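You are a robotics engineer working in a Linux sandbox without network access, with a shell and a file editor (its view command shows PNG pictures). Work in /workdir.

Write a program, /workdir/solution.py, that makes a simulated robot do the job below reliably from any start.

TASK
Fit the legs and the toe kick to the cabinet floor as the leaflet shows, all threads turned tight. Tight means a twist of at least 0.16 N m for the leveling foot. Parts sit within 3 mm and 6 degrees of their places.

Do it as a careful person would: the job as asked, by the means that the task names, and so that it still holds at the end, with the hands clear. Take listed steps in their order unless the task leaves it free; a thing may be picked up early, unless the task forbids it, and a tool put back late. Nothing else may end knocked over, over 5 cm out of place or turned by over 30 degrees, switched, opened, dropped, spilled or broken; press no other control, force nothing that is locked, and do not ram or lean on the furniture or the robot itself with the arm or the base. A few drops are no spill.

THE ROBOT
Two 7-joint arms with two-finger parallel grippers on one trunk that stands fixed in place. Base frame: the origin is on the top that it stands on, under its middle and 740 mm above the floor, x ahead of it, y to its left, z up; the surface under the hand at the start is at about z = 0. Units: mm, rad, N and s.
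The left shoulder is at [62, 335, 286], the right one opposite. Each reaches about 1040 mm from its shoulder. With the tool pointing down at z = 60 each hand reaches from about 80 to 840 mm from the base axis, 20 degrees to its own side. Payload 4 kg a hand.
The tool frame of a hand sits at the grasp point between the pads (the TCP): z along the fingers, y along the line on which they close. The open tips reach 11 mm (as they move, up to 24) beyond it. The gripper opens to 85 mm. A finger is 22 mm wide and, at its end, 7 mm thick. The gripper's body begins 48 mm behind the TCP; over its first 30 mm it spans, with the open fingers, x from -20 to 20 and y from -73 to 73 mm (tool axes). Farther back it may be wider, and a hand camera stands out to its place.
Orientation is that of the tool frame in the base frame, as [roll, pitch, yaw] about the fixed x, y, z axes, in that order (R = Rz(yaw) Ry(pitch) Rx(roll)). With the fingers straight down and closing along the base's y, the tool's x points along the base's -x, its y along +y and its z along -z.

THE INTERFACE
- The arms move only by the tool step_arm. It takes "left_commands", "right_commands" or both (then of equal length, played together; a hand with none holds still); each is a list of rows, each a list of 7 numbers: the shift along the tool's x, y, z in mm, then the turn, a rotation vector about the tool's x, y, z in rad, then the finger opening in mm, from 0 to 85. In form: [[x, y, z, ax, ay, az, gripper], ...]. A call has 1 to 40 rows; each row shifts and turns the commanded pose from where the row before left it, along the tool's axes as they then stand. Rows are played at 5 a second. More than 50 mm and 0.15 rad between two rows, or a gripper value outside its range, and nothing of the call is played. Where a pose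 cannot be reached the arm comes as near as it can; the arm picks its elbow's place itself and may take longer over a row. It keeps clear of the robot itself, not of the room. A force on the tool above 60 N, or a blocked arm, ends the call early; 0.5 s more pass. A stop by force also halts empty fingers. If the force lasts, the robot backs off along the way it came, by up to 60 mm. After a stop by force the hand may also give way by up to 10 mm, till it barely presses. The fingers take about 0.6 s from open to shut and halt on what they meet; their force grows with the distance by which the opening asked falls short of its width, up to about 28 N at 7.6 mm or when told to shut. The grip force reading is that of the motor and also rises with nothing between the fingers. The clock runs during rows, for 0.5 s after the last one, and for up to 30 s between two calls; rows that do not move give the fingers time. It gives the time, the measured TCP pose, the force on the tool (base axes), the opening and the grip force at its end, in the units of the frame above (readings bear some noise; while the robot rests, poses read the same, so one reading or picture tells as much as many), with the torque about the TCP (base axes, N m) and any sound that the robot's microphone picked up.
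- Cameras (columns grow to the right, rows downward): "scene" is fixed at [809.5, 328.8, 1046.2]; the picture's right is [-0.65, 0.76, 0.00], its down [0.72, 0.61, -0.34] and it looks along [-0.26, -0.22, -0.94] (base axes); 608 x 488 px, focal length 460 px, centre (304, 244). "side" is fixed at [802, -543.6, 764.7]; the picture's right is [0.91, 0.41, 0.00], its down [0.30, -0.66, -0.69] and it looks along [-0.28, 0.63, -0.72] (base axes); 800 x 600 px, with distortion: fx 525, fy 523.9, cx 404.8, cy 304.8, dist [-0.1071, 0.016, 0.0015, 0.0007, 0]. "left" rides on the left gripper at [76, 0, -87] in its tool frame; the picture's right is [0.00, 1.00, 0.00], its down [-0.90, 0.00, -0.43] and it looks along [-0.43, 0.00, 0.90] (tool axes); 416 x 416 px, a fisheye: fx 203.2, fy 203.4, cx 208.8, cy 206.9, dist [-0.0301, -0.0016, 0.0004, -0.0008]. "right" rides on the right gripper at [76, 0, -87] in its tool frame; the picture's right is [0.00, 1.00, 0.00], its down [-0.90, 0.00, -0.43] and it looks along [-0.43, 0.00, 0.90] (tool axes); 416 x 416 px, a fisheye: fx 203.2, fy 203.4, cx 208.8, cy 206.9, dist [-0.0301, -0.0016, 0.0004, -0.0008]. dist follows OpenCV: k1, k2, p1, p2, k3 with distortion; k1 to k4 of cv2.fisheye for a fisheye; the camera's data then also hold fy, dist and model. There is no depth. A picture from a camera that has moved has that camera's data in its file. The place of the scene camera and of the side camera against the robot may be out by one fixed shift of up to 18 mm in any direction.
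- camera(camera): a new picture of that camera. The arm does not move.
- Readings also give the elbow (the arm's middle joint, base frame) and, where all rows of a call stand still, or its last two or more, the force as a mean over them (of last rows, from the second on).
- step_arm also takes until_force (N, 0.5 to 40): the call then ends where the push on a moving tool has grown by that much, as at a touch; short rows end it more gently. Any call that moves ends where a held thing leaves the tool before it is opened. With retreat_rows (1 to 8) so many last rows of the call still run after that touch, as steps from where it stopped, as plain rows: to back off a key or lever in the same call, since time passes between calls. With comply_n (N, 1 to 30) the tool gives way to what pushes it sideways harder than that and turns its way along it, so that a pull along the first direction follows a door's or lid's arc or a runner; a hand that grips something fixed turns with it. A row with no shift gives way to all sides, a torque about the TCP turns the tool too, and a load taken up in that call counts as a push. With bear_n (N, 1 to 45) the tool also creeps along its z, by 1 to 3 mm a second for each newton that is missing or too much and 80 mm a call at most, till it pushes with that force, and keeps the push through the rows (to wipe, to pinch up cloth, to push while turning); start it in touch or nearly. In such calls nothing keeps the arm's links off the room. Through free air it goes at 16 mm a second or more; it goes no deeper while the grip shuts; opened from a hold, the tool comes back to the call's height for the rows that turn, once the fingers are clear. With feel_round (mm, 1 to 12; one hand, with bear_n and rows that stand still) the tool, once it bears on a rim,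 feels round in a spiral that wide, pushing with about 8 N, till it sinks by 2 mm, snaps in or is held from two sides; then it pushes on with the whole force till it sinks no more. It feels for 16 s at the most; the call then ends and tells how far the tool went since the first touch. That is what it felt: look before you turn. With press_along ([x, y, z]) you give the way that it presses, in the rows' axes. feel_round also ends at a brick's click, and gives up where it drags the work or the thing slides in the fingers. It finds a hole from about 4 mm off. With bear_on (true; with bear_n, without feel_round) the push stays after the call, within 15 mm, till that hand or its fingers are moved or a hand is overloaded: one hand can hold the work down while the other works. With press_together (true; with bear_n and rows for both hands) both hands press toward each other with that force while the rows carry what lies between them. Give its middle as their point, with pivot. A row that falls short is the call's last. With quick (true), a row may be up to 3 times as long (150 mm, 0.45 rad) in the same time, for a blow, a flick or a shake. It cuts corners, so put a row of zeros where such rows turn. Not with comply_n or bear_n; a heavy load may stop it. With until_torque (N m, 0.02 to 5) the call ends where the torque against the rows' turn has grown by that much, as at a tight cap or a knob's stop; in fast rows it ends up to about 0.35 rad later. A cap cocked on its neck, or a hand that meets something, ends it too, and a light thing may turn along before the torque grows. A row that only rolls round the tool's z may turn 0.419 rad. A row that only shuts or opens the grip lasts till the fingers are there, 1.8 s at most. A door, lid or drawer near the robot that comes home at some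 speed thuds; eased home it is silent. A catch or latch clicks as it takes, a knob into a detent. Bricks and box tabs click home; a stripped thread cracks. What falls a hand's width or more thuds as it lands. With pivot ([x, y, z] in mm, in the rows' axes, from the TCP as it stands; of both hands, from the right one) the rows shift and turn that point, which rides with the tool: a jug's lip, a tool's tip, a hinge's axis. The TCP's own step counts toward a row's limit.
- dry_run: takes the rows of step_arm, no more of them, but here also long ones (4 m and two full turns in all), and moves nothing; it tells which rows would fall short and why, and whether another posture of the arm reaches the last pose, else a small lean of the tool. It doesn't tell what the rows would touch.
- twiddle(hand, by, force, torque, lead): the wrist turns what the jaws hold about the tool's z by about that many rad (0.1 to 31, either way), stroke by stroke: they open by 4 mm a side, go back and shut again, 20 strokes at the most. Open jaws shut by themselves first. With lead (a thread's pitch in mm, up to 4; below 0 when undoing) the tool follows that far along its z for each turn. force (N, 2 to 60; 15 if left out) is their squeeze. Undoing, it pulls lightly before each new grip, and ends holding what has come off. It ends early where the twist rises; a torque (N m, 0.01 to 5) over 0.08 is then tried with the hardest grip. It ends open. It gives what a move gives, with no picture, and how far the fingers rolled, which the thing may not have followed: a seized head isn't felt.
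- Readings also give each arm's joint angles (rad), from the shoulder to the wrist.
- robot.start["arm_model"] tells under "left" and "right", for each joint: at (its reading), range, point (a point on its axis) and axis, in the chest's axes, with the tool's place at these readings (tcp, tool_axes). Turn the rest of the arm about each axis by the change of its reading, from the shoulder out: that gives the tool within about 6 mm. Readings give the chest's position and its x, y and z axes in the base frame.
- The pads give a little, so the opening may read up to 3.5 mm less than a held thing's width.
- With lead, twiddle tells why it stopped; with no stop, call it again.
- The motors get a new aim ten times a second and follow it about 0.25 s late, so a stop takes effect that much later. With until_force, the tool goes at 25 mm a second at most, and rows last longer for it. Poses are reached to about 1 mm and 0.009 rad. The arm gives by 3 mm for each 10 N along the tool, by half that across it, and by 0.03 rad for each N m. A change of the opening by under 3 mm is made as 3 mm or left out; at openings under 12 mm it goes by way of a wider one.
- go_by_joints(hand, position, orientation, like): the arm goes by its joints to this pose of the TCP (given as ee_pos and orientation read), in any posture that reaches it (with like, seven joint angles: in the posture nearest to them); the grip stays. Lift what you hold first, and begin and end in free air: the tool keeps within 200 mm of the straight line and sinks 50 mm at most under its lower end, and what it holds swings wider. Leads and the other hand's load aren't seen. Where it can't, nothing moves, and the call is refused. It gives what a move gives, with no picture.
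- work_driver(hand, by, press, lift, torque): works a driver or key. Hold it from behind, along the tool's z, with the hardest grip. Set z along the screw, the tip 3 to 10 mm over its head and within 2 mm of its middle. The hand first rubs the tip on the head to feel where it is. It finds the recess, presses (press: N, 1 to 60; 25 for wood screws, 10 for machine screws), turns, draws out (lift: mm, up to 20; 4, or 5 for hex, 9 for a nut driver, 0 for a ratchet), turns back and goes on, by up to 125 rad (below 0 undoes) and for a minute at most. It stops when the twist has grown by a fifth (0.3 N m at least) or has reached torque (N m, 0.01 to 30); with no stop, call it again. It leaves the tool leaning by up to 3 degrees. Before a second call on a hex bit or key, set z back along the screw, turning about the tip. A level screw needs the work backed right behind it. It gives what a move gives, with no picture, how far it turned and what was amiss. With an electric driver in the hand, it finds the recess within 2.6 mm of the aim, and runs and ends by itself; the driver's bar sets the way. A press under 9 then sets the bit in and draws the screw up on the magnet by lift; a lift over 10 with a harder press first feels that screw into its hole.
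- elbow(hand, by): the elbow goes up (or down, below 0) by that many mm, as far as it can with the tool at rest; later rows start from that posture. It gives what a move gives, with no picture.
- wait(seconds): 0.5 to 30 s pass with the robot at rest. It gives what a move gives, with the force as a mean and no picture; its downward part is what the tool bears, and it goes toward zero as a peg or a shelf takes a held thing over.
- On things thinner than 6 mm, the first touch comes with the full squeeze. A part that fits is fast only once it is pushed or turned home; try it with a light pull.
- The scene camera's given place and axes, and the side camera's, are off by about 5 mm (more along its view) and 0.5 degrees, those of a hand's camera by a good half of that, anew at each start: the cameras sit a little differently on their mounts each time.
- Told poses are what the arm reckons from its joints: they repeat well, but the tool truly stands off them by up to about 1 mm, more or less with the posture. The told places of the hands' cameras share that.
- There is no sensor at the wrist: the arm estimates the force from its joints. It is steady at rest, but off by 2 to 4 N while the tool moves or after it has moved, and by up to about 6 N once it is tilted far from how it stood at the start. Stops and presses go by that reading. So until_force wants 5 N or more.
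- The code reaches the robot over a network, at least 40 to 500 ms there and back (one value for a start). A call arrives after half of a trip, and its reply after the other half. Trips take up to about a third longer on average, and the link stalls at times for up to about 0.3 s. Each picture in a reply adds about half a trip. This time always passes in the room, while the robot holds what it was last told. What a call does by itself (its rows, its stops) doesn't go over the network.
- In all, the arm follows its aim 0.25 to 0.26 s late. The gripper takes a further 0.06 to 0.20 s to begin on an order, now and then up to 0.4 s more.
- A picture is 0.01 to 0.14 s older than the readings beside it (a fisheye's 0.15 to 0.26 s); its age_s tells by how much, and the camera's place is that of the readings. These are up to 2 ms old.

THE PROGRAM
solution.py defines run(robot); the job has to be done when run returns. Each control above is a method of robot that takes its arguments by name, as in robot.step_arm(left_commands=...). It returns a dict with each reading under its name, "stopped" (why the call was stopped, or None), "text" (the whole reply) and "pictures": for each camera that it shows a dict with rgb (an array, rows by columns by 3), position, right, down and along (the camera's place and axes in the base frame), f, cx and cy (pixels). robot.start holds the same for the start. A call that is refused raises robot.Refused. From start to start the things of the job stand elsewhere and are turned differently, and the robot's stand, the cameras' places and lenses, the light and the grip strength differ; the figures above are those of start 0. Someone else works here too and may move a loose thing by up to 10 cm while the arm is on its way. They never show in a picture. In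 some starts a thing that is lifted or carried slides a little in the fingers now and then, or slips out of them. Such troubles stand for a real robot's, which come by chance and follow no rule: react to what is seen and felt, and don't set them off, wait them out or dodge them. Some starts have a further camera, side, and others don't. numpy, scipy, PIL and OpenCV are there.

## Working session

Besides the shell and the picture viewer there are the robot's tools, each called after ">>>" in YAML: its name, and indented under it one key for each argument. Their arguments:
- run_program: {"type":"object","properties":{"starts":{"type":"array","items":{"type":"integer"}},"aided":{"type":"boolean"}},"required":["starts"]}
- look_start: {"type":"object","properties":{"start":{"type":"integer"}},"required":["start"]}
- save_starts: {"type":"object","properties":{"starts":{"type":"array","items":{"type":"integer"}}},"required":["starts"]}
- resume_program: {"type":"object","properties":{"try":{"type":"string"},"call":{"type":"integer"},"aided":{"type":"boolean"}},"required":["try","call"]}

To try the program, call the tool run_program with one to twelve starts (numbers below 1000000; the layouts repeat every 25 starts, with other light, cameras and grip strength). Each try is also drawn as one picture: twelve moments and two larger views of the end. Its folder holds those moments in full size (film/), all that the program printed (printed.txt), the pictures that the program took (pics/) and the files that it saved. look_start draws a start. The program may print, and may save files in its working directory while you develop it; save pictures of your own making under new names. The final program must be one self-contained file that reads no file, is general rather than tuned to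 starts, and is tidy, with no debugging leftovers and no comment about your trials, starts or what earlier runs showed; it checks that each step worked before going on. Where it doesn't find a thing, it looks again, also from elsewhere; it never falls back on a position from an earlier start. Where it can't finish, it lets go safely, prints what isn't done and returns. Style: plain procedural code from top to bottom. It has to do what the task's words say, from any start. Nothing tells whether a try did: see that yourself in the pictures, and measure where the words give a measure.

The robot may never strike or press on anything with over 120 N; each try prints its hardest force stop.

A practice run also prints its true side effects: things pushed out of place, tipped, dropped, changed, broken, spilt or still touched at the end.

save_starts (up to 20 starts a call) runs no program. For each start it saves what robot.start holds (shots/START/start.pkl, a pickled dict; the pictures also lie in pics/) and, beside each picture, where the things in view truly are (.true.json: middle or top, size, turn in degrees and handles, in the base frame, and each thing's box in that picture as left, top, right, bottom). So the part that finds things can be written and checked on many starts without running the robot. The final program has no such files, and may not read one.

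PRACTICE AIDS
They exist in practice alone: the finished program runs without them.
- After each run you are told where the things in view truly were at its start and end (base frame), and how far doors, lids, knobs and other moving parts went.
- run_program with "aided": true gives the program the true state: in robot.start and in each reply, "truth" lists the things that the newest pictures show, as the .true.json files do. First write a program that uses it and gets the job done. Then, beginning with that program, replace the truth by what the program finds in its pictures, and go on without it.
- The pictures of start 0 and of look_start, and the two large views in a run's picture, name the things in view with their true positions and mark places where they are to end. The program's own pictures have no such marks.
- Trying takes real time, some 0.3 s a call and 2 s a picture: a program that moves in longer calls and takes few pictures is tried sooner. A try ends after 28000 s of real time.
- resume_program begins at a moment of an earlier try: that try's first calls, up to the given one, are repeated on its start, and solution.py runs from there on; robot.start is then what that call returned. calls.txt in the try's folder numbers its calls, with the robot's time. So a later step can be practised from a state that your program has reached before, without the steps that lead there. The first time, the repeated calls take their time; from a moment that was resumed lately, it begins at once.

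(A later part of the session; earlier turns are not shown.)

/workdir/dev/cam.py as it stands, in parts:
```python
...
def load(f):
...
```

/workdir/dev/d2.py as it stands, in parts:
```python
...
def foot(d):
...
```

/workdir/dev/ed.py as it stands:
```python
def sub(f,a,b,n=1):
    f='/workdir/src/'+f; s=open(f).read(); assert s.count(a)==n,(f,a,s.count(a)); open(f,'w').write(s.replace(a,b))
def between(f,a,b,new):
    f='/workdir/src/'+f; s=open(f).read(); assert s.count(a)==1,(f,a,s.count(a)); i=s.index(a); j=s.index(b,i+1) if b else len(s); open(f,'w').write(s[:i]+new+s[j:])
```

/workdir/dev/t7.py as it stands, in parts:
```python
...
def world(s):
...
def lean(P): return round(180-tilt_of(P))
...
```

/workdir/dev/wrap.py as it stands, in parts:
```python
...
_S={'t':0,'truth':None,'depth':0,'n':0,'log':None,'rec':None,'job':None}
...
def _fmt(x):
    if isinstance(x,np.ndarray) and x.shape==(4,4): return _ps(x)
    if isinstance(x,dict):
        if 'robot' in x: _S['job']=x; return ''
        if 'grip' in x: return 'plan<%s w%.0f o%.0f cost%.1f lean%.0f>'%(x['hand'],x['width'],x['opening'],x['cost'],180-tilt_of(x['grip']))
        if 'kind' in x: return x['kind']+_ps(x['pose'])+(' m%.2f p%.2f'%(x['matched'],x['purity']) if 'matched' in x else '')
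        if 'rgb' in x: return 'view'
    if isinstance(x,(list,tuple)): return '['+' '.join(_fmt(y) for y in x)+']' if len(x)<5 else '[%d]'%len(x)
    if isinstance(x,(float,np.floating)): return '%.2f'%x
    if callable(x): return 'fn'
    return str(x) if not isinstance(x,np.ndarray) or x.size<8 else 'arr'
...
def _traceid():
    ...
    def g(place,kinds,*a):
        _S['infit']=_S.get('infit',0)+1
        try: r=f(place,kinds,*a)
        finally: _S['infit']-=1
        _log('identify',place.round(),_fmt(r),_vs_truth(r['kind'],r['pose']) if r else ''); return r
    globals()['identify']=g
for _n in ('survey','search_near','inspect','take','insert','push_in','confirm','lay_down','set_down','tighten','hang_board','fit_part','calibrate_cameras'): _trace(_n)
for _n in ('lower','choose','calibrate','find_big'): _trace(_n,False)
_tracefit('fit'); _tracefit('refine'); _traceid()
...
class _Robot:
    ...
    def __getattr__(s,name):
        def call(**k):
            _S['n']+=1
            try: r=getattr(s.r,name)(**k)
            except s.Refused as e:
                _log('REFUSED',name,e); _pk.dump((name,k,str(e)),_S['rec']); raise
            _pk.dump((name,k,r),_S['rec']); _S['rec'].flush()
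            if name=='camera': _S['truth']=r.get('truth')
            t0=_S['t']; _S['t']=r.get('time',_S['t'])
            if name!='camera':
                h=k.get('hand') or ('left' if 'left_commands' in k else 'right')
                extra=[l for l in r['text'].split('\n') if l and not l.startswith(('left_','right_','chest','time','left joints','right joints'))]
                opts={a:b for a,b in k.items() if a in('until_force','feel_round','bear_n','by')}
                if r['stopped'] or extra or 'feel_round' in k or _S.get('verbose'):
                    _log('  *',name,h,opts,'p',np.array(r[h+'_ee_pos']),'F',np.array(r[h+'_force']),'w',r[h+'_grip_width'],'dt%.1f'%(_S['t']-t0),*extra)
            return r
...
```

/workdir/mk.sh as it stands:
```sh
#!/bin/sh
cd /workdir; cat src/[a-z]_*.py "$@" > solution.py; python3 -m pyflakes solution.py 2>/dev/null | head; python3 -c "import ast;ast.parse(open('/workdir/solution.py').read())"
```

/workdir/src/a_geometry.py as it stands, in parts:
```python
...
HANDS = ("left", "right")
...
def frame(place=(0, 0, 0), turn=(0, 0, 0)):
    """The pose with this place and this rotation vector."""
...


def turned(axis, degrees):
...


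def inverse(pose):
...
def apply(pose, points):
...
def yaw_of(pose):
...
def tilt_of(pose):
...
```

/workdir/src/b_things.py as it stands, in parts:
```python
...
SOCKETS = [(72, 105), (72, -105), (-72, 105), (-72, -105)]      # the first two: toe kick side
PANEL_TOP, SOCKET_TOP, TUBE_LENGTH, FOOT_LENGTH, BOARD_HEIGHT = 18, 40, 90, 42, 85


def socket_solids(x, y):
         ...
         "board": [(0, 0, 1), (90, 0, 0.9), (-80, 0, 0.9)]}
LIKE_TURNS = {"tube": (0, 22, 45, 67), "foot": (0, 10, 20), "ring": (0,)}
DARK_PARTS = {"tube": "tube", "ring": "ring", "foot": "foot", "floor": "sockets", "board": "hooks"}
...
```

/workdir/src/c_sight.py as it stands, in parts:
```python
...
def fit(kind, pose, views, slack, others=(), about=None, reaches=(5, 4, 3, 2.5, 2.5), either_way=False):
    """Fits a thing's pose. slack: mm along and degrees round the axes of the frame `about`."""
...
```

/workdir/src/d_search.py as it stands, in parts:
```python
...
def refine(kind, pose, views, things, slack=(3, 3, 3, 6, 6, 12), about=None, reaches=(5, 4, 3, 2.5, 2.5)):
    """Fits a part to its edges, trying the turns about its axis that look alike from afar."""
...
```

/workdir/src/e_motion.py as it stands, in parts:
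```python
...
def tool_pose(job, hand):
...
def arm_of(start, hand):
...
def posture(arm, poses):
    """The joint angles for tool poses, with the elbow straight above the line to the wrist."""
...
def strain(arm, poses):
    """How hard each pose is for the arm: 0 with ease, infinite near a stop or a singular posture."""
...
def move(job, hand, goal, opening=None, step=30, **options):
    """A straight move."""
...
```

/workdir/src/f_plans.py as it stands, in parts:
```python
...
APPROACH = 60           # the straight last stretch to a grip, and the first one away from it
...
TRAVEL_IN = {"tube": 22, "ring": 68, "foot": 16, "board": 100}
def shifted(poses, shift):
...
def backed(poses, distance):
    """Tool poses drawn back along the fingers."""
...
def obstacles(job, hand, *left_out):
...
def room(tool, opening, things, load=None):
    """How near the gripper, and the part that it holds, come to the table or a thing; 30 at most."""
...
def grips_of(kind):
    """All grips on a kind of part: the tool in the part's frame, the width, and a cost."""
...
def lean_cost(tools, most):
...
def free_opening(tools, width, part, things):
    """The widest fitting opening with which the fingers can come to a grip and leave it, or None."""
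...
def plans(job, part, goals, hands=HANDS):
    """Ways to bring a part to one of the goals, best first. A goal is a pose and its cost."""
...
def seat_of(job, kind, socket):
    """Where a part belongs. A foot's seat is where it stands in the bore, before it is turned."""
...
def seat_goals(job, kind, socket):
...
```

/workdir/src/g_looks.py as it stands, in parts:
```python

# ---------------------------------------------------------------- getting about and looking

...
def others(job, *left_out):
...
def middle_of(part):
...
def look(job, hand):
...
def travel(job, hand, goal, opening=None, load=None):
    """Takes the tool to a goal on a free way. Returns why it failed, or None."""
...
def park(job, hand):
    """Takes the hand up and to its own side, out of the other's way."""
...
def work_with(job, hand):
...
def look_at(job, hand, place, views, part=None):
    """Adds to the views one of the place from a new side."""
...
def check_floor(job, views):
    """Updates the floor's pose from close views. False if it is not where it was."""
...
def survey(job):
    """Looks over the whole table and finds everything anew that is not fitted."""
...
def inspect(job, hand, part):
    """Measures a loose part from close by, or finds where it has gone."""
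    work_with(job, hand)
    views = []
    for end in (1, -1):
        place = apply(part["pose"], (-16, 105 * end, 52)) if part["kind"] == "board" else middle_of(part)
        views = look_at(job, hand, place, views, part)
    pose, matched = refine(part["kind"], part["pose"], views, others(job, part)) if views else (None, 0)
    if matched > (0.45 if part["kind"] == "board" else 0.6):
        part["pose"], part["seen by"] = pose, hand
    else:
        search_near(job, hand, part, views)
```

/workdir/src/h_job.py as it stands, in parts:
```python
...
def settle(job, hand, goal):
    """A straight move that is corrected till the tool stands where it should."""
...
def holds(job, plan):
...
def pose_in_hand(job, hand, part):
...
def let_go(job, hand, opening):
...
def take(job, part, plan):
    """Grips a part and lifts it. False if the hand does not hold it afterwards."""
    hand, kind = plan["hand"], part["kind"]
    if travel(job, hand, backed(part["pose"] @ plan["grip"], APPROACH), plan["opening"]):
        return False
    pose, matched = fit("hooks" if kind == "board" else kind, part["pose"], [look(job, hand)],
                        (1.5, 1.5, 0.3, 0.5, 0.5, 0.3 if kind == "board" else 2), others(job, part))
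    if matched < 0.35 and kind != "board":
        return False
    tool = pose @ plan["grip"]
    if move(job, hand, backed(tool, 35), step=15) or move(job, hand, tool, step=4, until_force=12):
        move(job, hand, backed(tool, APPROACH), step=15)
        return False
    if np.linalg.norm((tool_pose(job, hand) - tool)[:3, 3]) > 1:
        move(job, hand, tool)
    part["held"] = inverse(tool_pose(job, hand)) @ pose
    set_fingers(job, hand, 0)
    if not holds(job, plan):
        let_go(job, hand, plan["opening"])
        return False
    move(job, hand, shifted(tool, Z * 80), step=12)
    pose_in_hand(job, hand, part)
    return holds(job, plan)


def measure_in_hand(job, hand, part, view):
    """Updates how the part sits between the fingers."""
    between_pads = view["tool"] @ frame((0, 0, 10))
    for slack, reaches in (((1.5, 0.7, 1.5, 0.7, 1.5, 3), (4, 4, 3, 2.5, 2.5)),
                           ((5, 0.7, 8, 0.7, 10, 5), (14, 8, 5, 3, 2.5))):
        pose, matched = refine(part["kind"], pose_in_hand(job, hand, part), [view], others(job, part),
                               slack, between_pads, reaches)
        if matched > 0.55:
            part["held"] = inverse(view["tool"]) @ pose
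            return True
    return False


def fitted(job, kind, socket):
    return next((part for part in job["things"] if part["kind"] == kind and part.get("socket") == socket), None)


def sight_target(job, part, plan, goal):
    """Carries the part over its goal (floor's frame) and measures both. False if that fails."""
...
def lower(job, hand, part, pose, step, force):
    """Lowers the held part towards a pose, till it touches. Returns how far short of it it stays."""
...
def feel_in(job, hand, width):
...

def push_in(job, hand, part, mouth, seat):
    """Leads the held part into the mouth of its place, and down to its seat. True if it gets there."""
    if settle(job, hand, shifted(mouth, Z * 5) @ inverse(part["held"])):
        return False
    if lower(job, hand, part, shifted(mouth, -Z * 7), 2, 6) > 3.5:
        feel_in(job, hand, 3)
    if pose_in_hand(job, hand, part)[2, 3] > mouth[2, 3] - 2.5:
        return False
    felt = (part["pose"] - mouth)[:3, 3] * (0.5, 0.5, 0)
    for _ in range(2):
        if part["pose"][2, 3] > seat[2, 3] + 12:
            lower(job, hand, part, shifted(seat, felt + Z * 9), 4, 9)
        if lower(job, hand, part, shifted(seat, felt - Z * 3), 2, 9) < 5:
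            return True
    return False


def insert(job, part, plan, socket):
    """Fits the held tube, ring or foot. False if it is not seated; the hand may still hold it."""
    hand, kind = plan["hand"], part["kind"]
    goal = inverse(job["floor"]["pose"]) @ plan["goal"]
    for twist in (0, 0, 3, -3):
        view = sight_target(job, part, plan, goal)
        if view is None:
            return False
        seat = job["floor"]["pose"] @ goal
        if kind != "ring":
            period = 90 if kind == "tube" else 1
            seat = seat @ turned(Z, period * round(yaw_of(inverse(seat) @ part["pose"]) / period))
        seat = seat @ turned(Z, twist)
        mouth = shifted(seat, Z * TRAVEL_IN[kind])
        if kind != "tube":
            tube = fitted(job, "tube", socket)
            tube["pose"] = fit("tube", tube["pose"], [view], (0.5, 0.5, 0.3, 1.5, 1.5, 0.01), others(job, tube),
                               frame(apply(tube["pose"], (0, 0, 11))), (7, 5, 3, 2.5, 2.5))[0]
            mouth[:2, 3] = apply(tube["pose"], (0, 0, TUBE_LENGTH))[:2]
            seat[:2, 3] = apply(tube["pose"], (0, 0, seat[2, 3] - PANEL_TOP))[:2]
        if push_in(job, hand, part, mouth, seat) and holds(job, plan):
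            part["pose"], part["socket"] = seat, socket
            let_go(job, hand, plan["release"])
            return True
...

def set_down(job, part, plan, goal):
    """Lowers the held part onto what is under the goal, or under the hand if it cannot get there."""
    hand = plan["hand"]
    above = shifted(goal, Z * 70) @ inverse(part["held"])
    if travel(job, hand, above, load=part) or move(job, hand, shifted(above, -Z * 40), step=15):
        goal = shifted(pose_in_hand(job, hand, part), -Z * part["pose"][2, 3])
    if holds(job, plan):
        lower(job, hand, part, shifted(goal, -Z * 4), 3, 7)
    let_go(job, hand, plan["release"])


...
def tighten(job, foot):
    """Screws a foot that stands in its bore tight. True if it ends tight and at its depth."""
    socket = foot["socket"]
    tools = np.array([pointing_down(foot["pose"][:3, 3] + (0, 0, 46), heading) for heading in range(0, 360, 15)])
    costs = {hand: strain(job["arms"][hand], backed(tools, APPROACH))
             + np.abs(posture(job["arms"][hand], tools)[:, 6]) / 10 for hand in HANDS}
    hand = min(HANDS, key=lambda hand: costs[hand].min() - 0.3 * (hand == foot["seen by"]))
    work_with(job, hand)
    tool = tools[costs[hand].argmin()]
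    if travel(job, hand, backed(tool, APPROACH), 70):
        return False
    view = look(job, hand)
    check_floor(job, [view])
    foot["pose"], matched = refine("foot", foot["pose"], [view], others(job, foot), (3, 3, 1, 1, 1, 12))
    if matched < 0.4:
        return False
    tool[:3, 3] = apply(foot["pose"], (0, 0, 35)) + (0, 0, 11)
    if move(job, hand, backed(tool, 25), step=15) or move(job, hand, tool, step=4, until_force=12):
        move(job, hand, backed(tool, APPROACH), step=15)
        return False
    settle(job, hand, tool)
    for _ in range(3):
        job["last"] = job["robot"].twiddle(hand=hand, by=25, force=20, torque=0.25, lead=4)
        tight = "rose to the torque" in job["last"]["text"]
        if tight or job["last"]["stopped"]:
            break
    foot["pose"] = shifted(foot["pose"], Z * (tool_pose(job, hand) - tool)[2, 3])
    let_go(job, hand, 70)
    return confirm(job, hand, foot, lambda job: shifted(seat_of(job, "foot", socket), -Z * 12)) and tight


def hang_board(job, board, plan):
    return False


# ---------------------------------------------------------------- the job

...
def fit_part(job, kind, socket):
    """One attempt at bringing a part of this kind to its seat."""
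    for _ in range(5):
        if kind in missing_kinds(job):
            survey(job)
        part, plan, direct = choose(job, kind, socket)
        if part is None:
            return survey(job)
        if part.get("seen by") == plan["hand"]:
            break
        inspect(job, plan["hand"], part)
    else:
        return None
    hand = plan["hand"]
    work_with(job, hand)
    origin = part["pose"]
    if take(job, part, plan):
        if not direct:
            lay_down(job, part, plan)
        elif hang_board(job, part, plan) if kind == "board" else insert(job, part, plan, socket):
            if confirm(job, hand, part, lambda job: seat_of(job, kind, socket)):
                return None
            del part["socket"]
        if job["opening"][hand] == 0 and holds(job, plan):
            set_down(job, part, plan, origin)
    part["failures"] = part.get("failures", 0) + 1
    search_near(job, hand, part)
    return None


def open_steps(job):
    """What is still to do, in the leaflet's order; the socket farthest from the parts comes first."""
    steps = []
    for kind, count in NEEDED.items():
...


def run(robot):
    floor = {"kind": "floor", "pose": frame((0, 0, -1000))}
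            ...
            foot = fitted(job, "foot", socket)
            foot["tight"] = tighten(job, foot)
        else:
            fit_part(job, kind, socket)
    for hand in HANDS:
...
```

View /tmp/a.png

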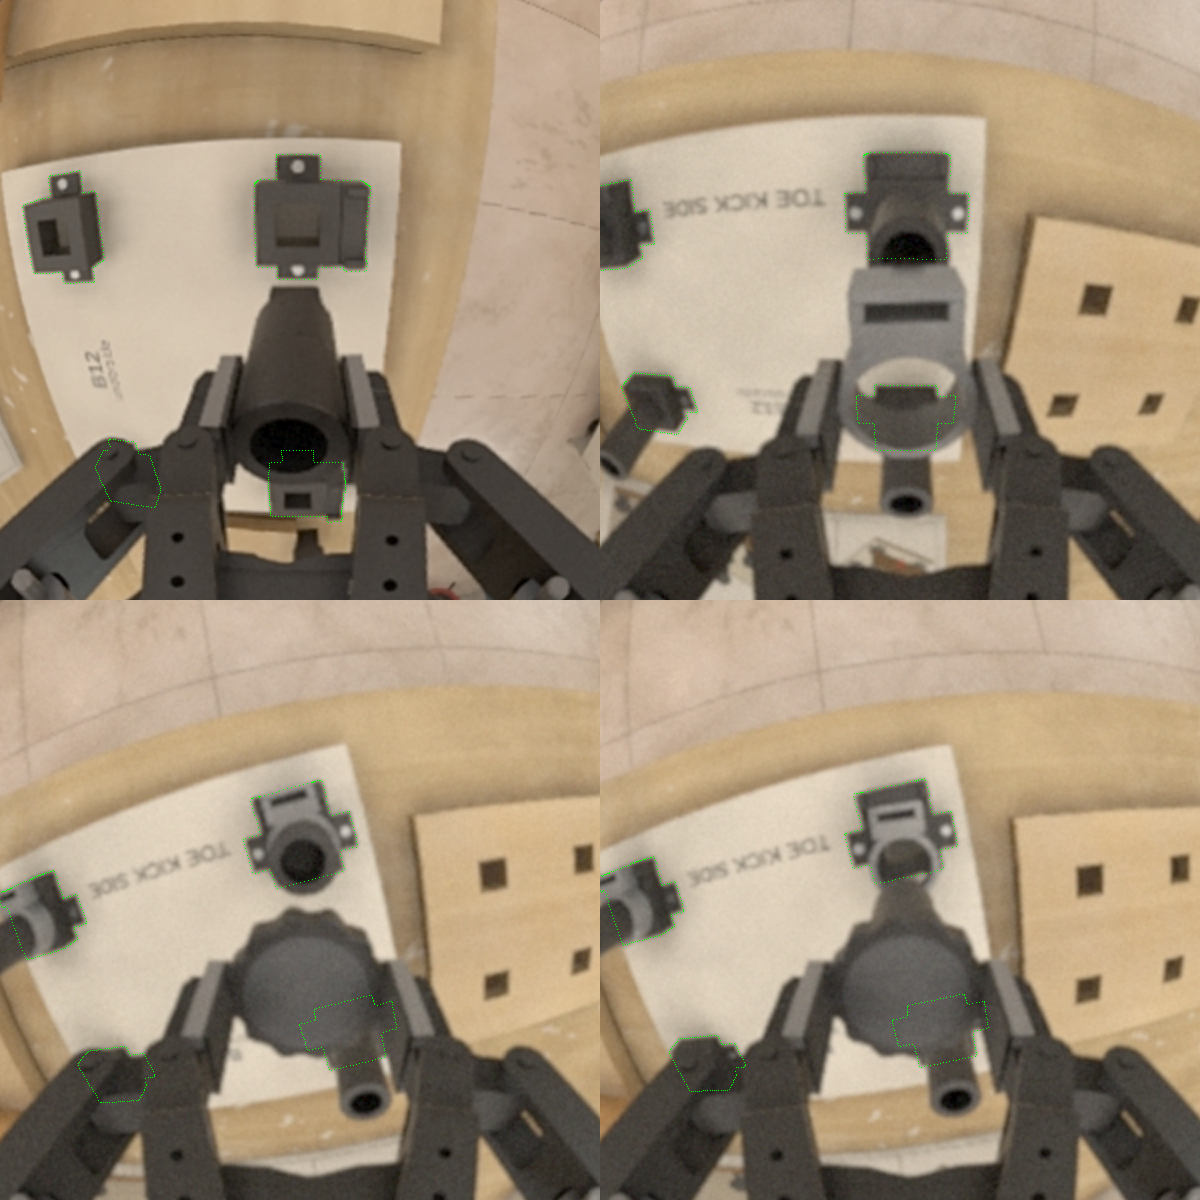

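```bash
cd /workdir; sed -n 1,6p runs/016_start25/calls.txt | cut -c1-200; sed -n 79,83p runs/016_start25/calls.txt | cut -c1-160; cat dev/t7.py | head -60
```

```text
1 9.3 s go_by_joints
2 16.8 s go_by_joints
3 22.3 s go_by_joints
4 22.7 s camera
5 26.1 s go_by_joints
6 26.5 s camera
79 231.4 s go_by_joints
80 233.1 s step_arm
81 233.5 s camera
82 235.6 s step_arm
83 237.7 s step_arm
from lib import *
import json
NM={'cabinet floor':'floor','foot rack':'rack','leg stand':'stand','cabinet leg leaflet':'leaflet','toe kick board':'board','leg tube':'tube','leveling foot':'foot','toe kick ring':'ring'}
def world(s):
    st=pickle.load(open(f'/workdir/shots/{s}/start.pkl','rb')); T={}
    for f in glob.glob(f'/workdir/shots/{s}/pics/*.true.json'):
        for o in json.load(open(f))['things']: T[(o['name'],tuple(o['centre']))]=o
    things=[{'kind':'arm base','pose':frame((60,s*330,0))} for s in(1,-1)]
    rng=np.random.default_rng(s)
    for o in T.values():
        k=NM[o['name']]; c=np.array(o['centre']); tl=o.get('tilt',0)
        P=turned(Z,o['yaw']-90)
        if tl: P=turned(Z,rng.uniform(0,360))@turned(X,tl)@turned(Z,15 if k=='foot' else 0)
        P=frame(c)@P@frame(-SHAPES[k]['middle'])
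        if k in('floor','rack','stand','leaflet'): P[2,3]=0
        things.append({'kind':k,'pose':P})
    job={'arms':{h:arm_of(st,h) for h in HANDS},'things':things,'floor':[t for t in things if t['kind']=='floor'][0],'last':{}}
    return job
def setpose(job,h,P,q):
    job['last'][h+'_ee_pos']=P[:3,3]; job['last'][h+'_orientation']=Rotation.from_matrix(P[:3,:3]).as_euler('xyz'); job['last'][h+'_joint angles']=q
def park(job,h):
    P=pointing_down((480,SIDE[h]*420,290)); setpose(job,h,P,posture(job['arms'][h],P)); assert np.abs(forward(job['arms'][h],joints_of(job,h))-P).max()<8
def go(job,h,G,op,load=None,tag=''):
    if op and next(routes(job,h,G,op,load),None) is None: print('      NO ROUTE',tag,tool_pose(job,h)[:3,3],G[:3,3],joints_of(job,h))
    q=posture(job['arms'][h],G); assert np.abs(forward(job['arms'][h],q)-G).max()<12 or not np.isfinite(strain(job['arms'][h],G)),(q,G)
    setpose(job,h,G,q)
def lean(P): return round(180-tilt_of(P))
if __name__=='__main__':
  for s in map(int,sys.argv[1:]):
    job=world(s); t=time.time(); out=f'{s}:'
    for kind,socks in (('tube',[0,2,1,3]),('ring',[1,0]),('foot',[1,3,0,2]),('board',[0])):
        out+=' | '+kind
        for so in socks:
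          for attempt in range(4):
            for h in HANDS: park(job,h)
            parts=[p for p in job['things'] if p['kind']==kind and 'socket' not in p]
            opts=[(pl,p) for p in parts for pl in itertools.islice(plans(job,p,seat_goals(job,kind,so)),1)]; direct=bool(opts)
            if not opts: opts=[(pl,p) for p in parts for pl in itertools.islice(plans(job,p,rest_goals(job,p)),1)]
            if not opts: out+=' NONE'; break
            pl,p=min(opts,key=lambda o:o[0]['cost']); h=pl['hand']; take=p['pose']@pl['grip']; put=pl['goal']@pl['grip']
            taken=[]
            for i in range(2):
                place=apply(p['pose'],(-14,(105,-105)[i],52) if kind=='board' else SHAPES[kind]['middle'])
                v=next(viewpoints(job,h,place,taken if kind!='board' else [],p),None)
                if v is None: print('      NO VIEW',kind,place); continue
                go(job,h,v,85,tag='look'); taken.append({'camera':v@frame((76,0,-87))})
            go(job,h,backed(take,60),pl['opening'],tag='pre'); go(job,h,take,0); p['held']=inverse(pl['grip'])
            go(job,h,shifted(take,Z*80),0); go(job,h,hover_over(put,kind) if kind!='board' else shifted(put,(12,0,40)),pl['width'],p,tag='hover '+kind); go(job,h,put,0); p['pose']=pl['goal']
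            go(job,h,backed(put,60),0); j3=joints_of(job,h)[2]; go(job,h,pointing_down((480,SIDE[h]*420,290)),85,tag='park')
            out+=f" {h[0]}{lean(take)}>{lean(put)}"+('' if direct else f'(re{round(tilt_of(pl["goal"]))})')+(f'!j3={j3:.1f}' if abs(j3)>.6 else '')+('w' if pl['width']>50 else '')
            if direct:
                p['socket']=so
                if kind=='foot': p['pose']=shifted(p['pose'],-12*Z)
                break
    print(out,round(time.time()-t))
```

```bash
cd /workdir/dev; export PYTHONPATH=/workdir/dev; cat > /tmp/e.py <<'EOF'
from ed import *
between('h_job.py','def measure_in_hand(','def fitted(','''def measure_in_hand(job, hand, part, view):
    """Updates how the part sits between the fingers; it may have slid down in them."""
    between_pads, expected = view["tool"] @ frame((0, 0, 10)), pose_in_hand(job, hand, part)
    close, wide = ((1.5, 0.7, 1.5, 0.7, 1.5, 3), (4, 4, 3, 2.5, 2.5)), ((5, 0.7, 8, 0.7, 10, 5), (14, 8, 5, 3, 2.5))
    tries = []
    for drop, (slack, reaches) in ((0, close), (0, wide), (5, close), (10, close), (12, wide)):
        pose, matched = refine(part["kind"], shifted(expected, -Z * drop), [view], others(job, part),
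                               slack, between_pads, reaches)
        tries.append((matched + 0.06 * (not tries), pose))
        if matched > 0.78:
            break
    matched, pose = max(tries, key=lambda tried: tried[0])
    if matched > 0.45:
        part["held"] = inverse(view["tool"]) @ pose
    return pose_in_hand(job, hand, part)


''')
sub('h_job.py','''        measure_in_hand(job, hand, part, view)
        pose_in_hand(job, hand, part)
''','''        measure_in_hand(job, hand, part, view)
''')
between('h_job.py','def push_in(','def set_down(','''def push_in(job, hand, part, mouth, seat):
    """Leads the held part into the mouth of its place and on. Returns how far over its seat it ends."""
    if settle(job, hand, shifted(mouth, Z * 5) @ inverse(part["held"])):
        return np.inf
    if lower(job, hand, part, shifted(mouth, -Z * 9), 2, 6) > 3.5:
        feel_in(job, hand, 3)
    if pose_in_hand(job, hand, part)[2, 3] < mouth[2, 3] - 2.5:
        felt = (part["pose"] - mouth)[:3, 3] * (0.5, 0.5, 0)
        for _ in range(3):
            if part["pose"][2, 3] > seat[2, 3] + 12:
                lower(job, hand, part, shifted(seat, felt + Z * 9), 4, 9)
            if lower(job, hand, part, shifted(seat, felt - Z * 2), 2, 8) < 4 or part["kind"] == "foot":
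                break
    return part["pose"][2, 3] - seat[2, 3]


def insert(job, part, plan, socket):
    """Fits the held tube, ring or foot and lets go. If it fails, the hand may still hold the part."""
    hand, kind = plan["hand"], part["kind"]
    goal = inverse(job["floor"]["pose"]) @ plan["goal"]
    for twist in (0, 0, 3, -3):
        view = sight_target(job, part, plan, goal)
        if view is None:
            return False
        seat = job["floor"]["pose"] @ goal
        if kind != "ring":
            period = 90 if kind == "tube" else 1
            seat = seat @ turned(Z, period * round(yaw_of(inverse(seat) @ part["pose"]) / period))
        seat = seat @ turned(Z, twist)
        mouth = shifted(seat, Z * TRAVEL_IN[kind])
        if kind != "tube":
            tube = fitted(job, "tube", socket)
            tube["pose"], matched = fit("tube", tube["pose"], [view], (0.5, 0.5, 0.3, 1.5, 1.5, 0.01),
                                        others(job, tube), frame(apply(tube["pose"], (0, 0, 11))),
                                        (7, 5, 3, 2.5, 2.5))
            if matched < 0.4 and not tube.get("rechecked"):
                tube["doubted"] = True
                return False
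            mouth[:2, 3] = apply(tube["pose"], (0, 0, TUBE_LENGTH))[:2]
            seat[:2, 3] = apply(tube["pose"], (0, 0, seat[2, 3] - PANEL_TOP))[:2]
        height = push_in(job, hand, part, mouth, seat)
        if not holds(job, plan):
            return False
        if height < (3 if kind == "tube" else TRAVEL_IN[kind] - 7):     # a pull would draw the tube out
            part["pose"], part["socket"] = seat, socket
            let_go(job, hand, plan["release"])
            return True
        move(job, hand, shifted(tool_pose(job, hand), Z * (mouth[2, 3] + 25 - part["pose"][2, 3])), step=6)
    return False


def confirm(job, hand, part, views=()):
    """Whether a fitted part is seen in its seat; looks from elsewhere in doubt."""
    kind, views = part["kind"], list(views)
    for count in (1, 2, 3):
        if len(views) < count:
            views = look_at(job, hand, apply(part["pose"], MARKS[kind][count % len(MARKS[kind])]), views, part)
        if len(views) < len(MARKS[kind]):
            continue
        check_floor(job, views)
        pose, matched = fit("hooks" if kind == "board" else kind, part["pose"], views,
                            (1.5, 1.5, 3, 1.5, 1.5, 4), others(job, part), reaches=(7, 5, 3, 2.5, 2.5))
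        if matched > 0.4:
            part["pose"] = pose
            seat = shifted(seat_of(job, kind, part["socket"]), -Z * THREAD * part.get("tight", 0))
            if np.linalg.norm((pose - seat)[:3, 3]) < 3 and tilt_of(pose) < (1.5 if kind == "board" else 5):
                return True
    return False


''')
sub('h_job.py','''    return confirm(job, hand, foot, lambda job: shifted(seat_of(job, "foot", socket), -Z * 12)) and tight
''','''    foot["tight"] = tight
    foot["tight"] = tight and confirm(job, hand, foot, [look(job, hand)])
''')
sub('h_job.py','''    """Screws a foot that stands in its bore tight. True if it ends tight and at its depth."""
    socket = foot["socket"]
''','''    """Screws a foot that stands in its bore in, and notes whether it ends tight and at its depth."""
''')
sub('h_job.py','''    if travel(job, hand, backed(tool, APPROACH), 70):
        return False''','''    if travel(job, hand, backed(tool, APPROACH), 70):
        return''')
sub('h_job.py','''    if matched < 0.4:
        return False
    tool[:3, 3]''','''    if matched < 0.4:
        foot["doubted"] = True
        return
    tool[:3, 3]''')
sub('h_job.py','''        move(job, hand, backed(tool, APPROACH), step=15)
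        return False
    settle(''','''        move(job, hand, backed(tool, APPROACH), step=15)
        return
    settle(''')
between('h_job.py','def hang_board(','# ------','''def hang_board(job, board, plan):
    raise SystemError("board in hand")


''')
between('h_job.py','''            if confirm(job, hand, part, lambda''','def open_steps','''            if confirm(job, hand, part, [look(job, hand)]):
                return None
            del part["socket"]
        if job["opening"][hand] == 0 and holds(job, plan):
            set_down(job, part, plan, origin)
    part["failures"] = part.get("failures", 0) + 1
    return inspect(job, hand, part)


def recheck(job):
    """Looks again at the fitted parts that are in doubt. What is not in its seat is searched for."""
    for part in [part for part in job["things"] if part.pop("doubted", False)]:
        hand = job.get("board hand") or ("left" if part["pose"][1, 3] > 0 else "right")
        work_with(job, hand)
        part["rechecked"] = confirm(job, hand, part)
        if not part["rechecked"] and "tight" not in part:
            del part["socket"]
            inspect(job, hand, part)


''')
between('h_job.py','def run(robot)',None,'''def prepare(robot):
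    """The job's state after the first survey."""
    floor = {"kind": "floor", "pose": frame((0, 0, -1000))}
    job = {"robot": robot, "last": robot.start, "opening": {hand: 85.0 for hand in HANDS},
           "arms": {hand: arm_of(robot.start, hand) for hand in HANDS}, "floor": floor,
           "mounts": {hand: np.eye(4) for hand in HANDS}, "wood": {}, "calibrated": False}
    job["things"] = [floor] + [{"kind": "arm base", "pose": frame(arm["shoulder"] * (1, 1, 0))}
                               for arm in job["arms"].values()]
    for hand in HANDS:
        park(job, hand)
    for _ in range(3):
        if not job["calibrated"]:
            survey(job)
    return job


def run(robot):
    job, attempts = prepare(robot), {}
    while job["calibrated"] and open_steps(job):
        step = kind, socket = open_steps(job)[0]
        attempts[step] = attempts.get(step, 0) + 1
        if attempts[step] > (1 if kind == "board" else 3):
            break
        if kind == "tighten":
            tighten(job, fitted(job, "foot", socket))
        else:
            fit_part(job, kind, socket)
        recheck(job)
    for hand in HANDS:
        park(job, hand)
    for kind, socket in open_steps(job):
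        print("Not done:", kind, socket)
''')
sub('b_things.py','''PANEL_TOP, SOCKET_TOP, TUBE_LENGTH, FOOT_LENGTH, BOARD_HEIGHT = 18, 40, 90, 42, 85
''','''PANEL_TOP, SOCKET_TOP, TUBE_LENGTH, FOOT_LENGTH, BOARD_HEIGHT = 18, 40, 90, 42, 85
THREAD = 12                                                     # how far a foot screws in
''')
sub('b_things.py','''LIKE_TURNS =''','''# The places on a part that a look at it is aimed at.
MARKS = {"tube": [(0, 0, 45)], "ring": [(20, 0, 20)], "foot": [(0, 0, 30)],
         "board": [(-16, 105, 52), (-16, -105, 52)]}
LIKE_TURNS =''')
sub('g_looks.py','''    for end in (1, -1):
        place = apply(part["pose"], (-16, 105 * end, 52)) if part["kind"] == "board" else middle_of(part)
        views = look_at(job, hand, place, views, part)
''','''    for mark in (MARKS[part["kind"]] * 2)[:2]:
        views = look_at(job, hand, apply(part["pose"], mark), views, part)
''')
EOF
python3 /tmp/e.py; cat >> wrap.py <<'EOF'
import os as _os
def _dumpjob(job):
    _pk.dump({k:v for k,v in job.items() if k!='robot'},open('job_%d.pkl'%_S['n'],'wb'))
def _saving(name):
    f=globals()[name]
    def g(job,*a,**k):
        if name=='hang_board': job['dev']=a
        _dumpjob(job); return f(job,*a,**k)
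    globals()[name]=g
for _n in ('fit_part','tighten','hang_board'): _saving(_n)
_prepare=prepare
def prepare(robot):
    if robot.start.get('time',0)<1: return _prepare(robot)
    f=open('/workdir/dev/resume.txt').read().split()[0]; job=_pk.load(open(f,'rb')); job['robot']=robot
    _S['n']=int(f.split('job_')[1][:-4]); _S['t']=robot.start['time']
    if 'experiment' in globals(): experiment(job); job['calibrated']=False
    return job
EOF
sed -i "s/'fit_part','calibrate_cameras'/'fit_part','calibrate_cameras'/; s/for _n in ('lower','choose'/for _n in ('lower','measure_in_hand','choose'/" wrap.py
sed -i "s/_log('  \*',name,h,opts/extra=[l.split('; the commanded')[0].replace('the force on the tool changed by as much as was asked','TOUCH') for l in extra]; _log('  *',name,h,opts/" wrap.py
sed -i "s/+(' m%.2f p%.2f'%(x\['matched'\],x\['purity'\]) if 'matched' in x else '')/+(' m%.2f p%.2f'%(x['matched'],x['purity']) if 'matched' in x and _S.get('infit')==0 and _S.pop('full',0) else '')/; s/_log('identify',place.round()/_S['full']=1; _log('identify',place.round()/" wrap.py
cd ..; ./mk.sh dev/wrap.py
```

```text
(no output)
```

```bash
cd /workdir/dev; cat > t10.py <<'EOF'
from t7 import *
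job=world(0)
for h in HANDS: park(job,h)
for t in job['things']:
    if t['kind']=='foot' and t['pose'][0,3]<300: p=t
for P in ((229.8,373.7,1.5,32.4),(230.3,373.1,.8,33.9),(232,374,0,19)):
    p['pose']=frame(P[:3])@turned(Z,P[3])
    for so in range(4):
        t=time.time(); L=list(itertools.islice(plans(job,p,seat_goals(job,'foot',so)),1))
        print(P,so,[(l['hand'],round(l['cost'],1),lean(l['grip']),l['width']) for l in L],round(time.time()-t,1))
grips,widths,gc=grips_of('foot'); arm=job['arms']['left']; takes=p['pose']@grips
s=[strain(arm,x) for x in (takes,backed(takes,60),shifted(takes,Z*80))]
ok=np.isfinite(np.max(s,0))&np.isfinite(lean_cost(takes,62)); print(ok.sum(),[np.isfinite(x).sum() for x in s])
things=obstacles(job,'left',p)
for g in np.nonzero(ok)[0]:
    if widths[g]>40 and gc[g]<0.1: print(g,lean(takes[g]),round(np.degrees(np.arctan2(takes[g][1,0],takes[g][0,0]))),posture(arm,takes[g]),round(room(takes[g],widths[g],things),1),free_opening(takes[g],widths[g],p,things),[round(room(shifted(takes[g],Z*u),widths[g],things)) for u in (25,50,80)])
print(arm['range'])
EOF
python3 t10.py | head -70
```

```text
(229.8, 373.7, 1.5, 32.4) 0 [('left', np.float64(2.5), 20, np.float64(47.5))] 0.2
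(229.8, 373.7, 1.5, 32.4) 1 [('left', np.float64(2.8), 20, np.float64(47.5))] 0.1
(229.8, 373.7, 1.5, 32.4) 2 [('left', np.float64(2.5), 20, np.float64(47.5))] 0.1
(229.8, 373.7, 1.5, 32.4) 3 [('left', np.float64(2.5), 20, np.float64(47.5))] 0.1
(230.3, 373.1, 0.8, 33.9) 0 [('left', np.float64(2.5), 20, np.float64(47.5))] 0.1
(230.3, 373.1, 0.8, 33.9) 1 [('left', np.float64(2.8), 20, np.float64(47.5))] 0.1
(230.3, 373.1, 0.8, 33.9) 2 [('left', np.float64(2.5), 20, np.float64(47.5))] 0.1
(230.3, 373.1, 0.8, 33.9) 3 [('left', np.float64(2.5), 20, np.float64(47.5))] 0.1
(232, 374, 0, 19) 0 [('left', np.float64(2.5), 20, np.float64(47.5))] 0.1
(232, 374, 0, 19) 1 [('left', np.float64(2.8), 20, np.float64(47.5))] 0.1
(232, 374, 0, 19) 2 [('left', np.float64(2.5), 20, np.float64(47.5))] 0.1
(232, 374, 0, 19) 3 [('left', np.float64(2.5), 20, np.float64(47.5))] 0.1
100 [np.int64(197), np.int64(187), np.int64(216)]
11 60 34 [-0.46  1.04  0.    1.82 -0.12  1.32 -0.04] -15.6 None [-9, -1, 0]
13 45 34 [-0.44  0.84  0.    2.02 -0.12  1.06 -0.05] -5.6 None [-3, 3, 11]
15 30 34 [-0.41  0.66  0.    2.24 -0.13  0.76 -0.06] 6.2 None [12, 18, 28]
17 20 34 [-0.38  0.55  0.    2.39 -0.14  0.55 -0.08] 19.9 71.5 [25, 30, 30]
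74 60 64 [-0.79  1.02  0.    1.94 -0.3   1.22 -0.06] -9.4 None [16, 30, 30]
76 45 64 [-0.74  0.83  0.    2.13 -0.32  0.96 -0.08] 20.8 71.5 [30, 30, 30]
78 30 64 [-0.66  0.64  0.    2.32 -0.35  0.69 -0.12] 21.6 71.5 [30, 30, 30]
137 60 94 [-1.13  1.01  0.    2.13 -0.51  1.05 -0.  ] -9.4 None [16, 30, 30]
139 45 94 [-1.05  0.81  0.    2.31 -0.58  0.81 -0.02] 20.8 71.5 [30, 30, 30]
515 60 -86 [ 0.89  1.02  0.    2.3   0.69  0.9  -0.13] -31.8 None [-32, -23, -10]
578 60 -56 [0.52 1.01 0.   2.06 0.44 1.11 0.03] -9.4 None [6, 15, 27]
580 45 -56 [0.45 0.81 0.   2.24 0.49 0.86 0.06] 11.3 71.5 [14, 22, 30]
582 30 -56 [0.33 0.63 0.   2.42 0.56 0.6  0.1 ] 21.6 71.5 [25, 30, 30]
641 60 -26 [0.18 1.03 0.   1.89 0.25 1.26 0.06] -15.6 None [-11, -6, -6]
643 45 -26 [0.15 0.83 0.   2.09 0.26 1.   0.08] -8.0 None [-6, -6, 7]
645 30 -26 [0.08 0.65 0.   2.29 0.28 0.72 0.11] 4.6 None [5, 14, 24]
704 60 4 [-0.14  1.05  0.    1.8   0.06  1.34  0.02] -15.6 None [-13, -5, -5]
706 45 4 [-0.15  0.85  0.    2.01  0.06  1.07  0.03] -10.0 None [-5, -4, 2]
708 30 4 [-0.16  0.66  0.    2.23  0.07  0.78  0.03] -3.1 None [2, 10, 22]
710 20 4 [-0.18  0.55  0.    2.38  0.07  0.56  0.04] 10.8 71.5 [17, 24, 30]
[[-3.05  3.05]
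 [-2.2   2.2 ]
 [-3.05  3.05]
 [ 0.03  2.53]
 [-3.05  3.05]
 [-2.04  2.04]
 [-3.05  3.05]]
```

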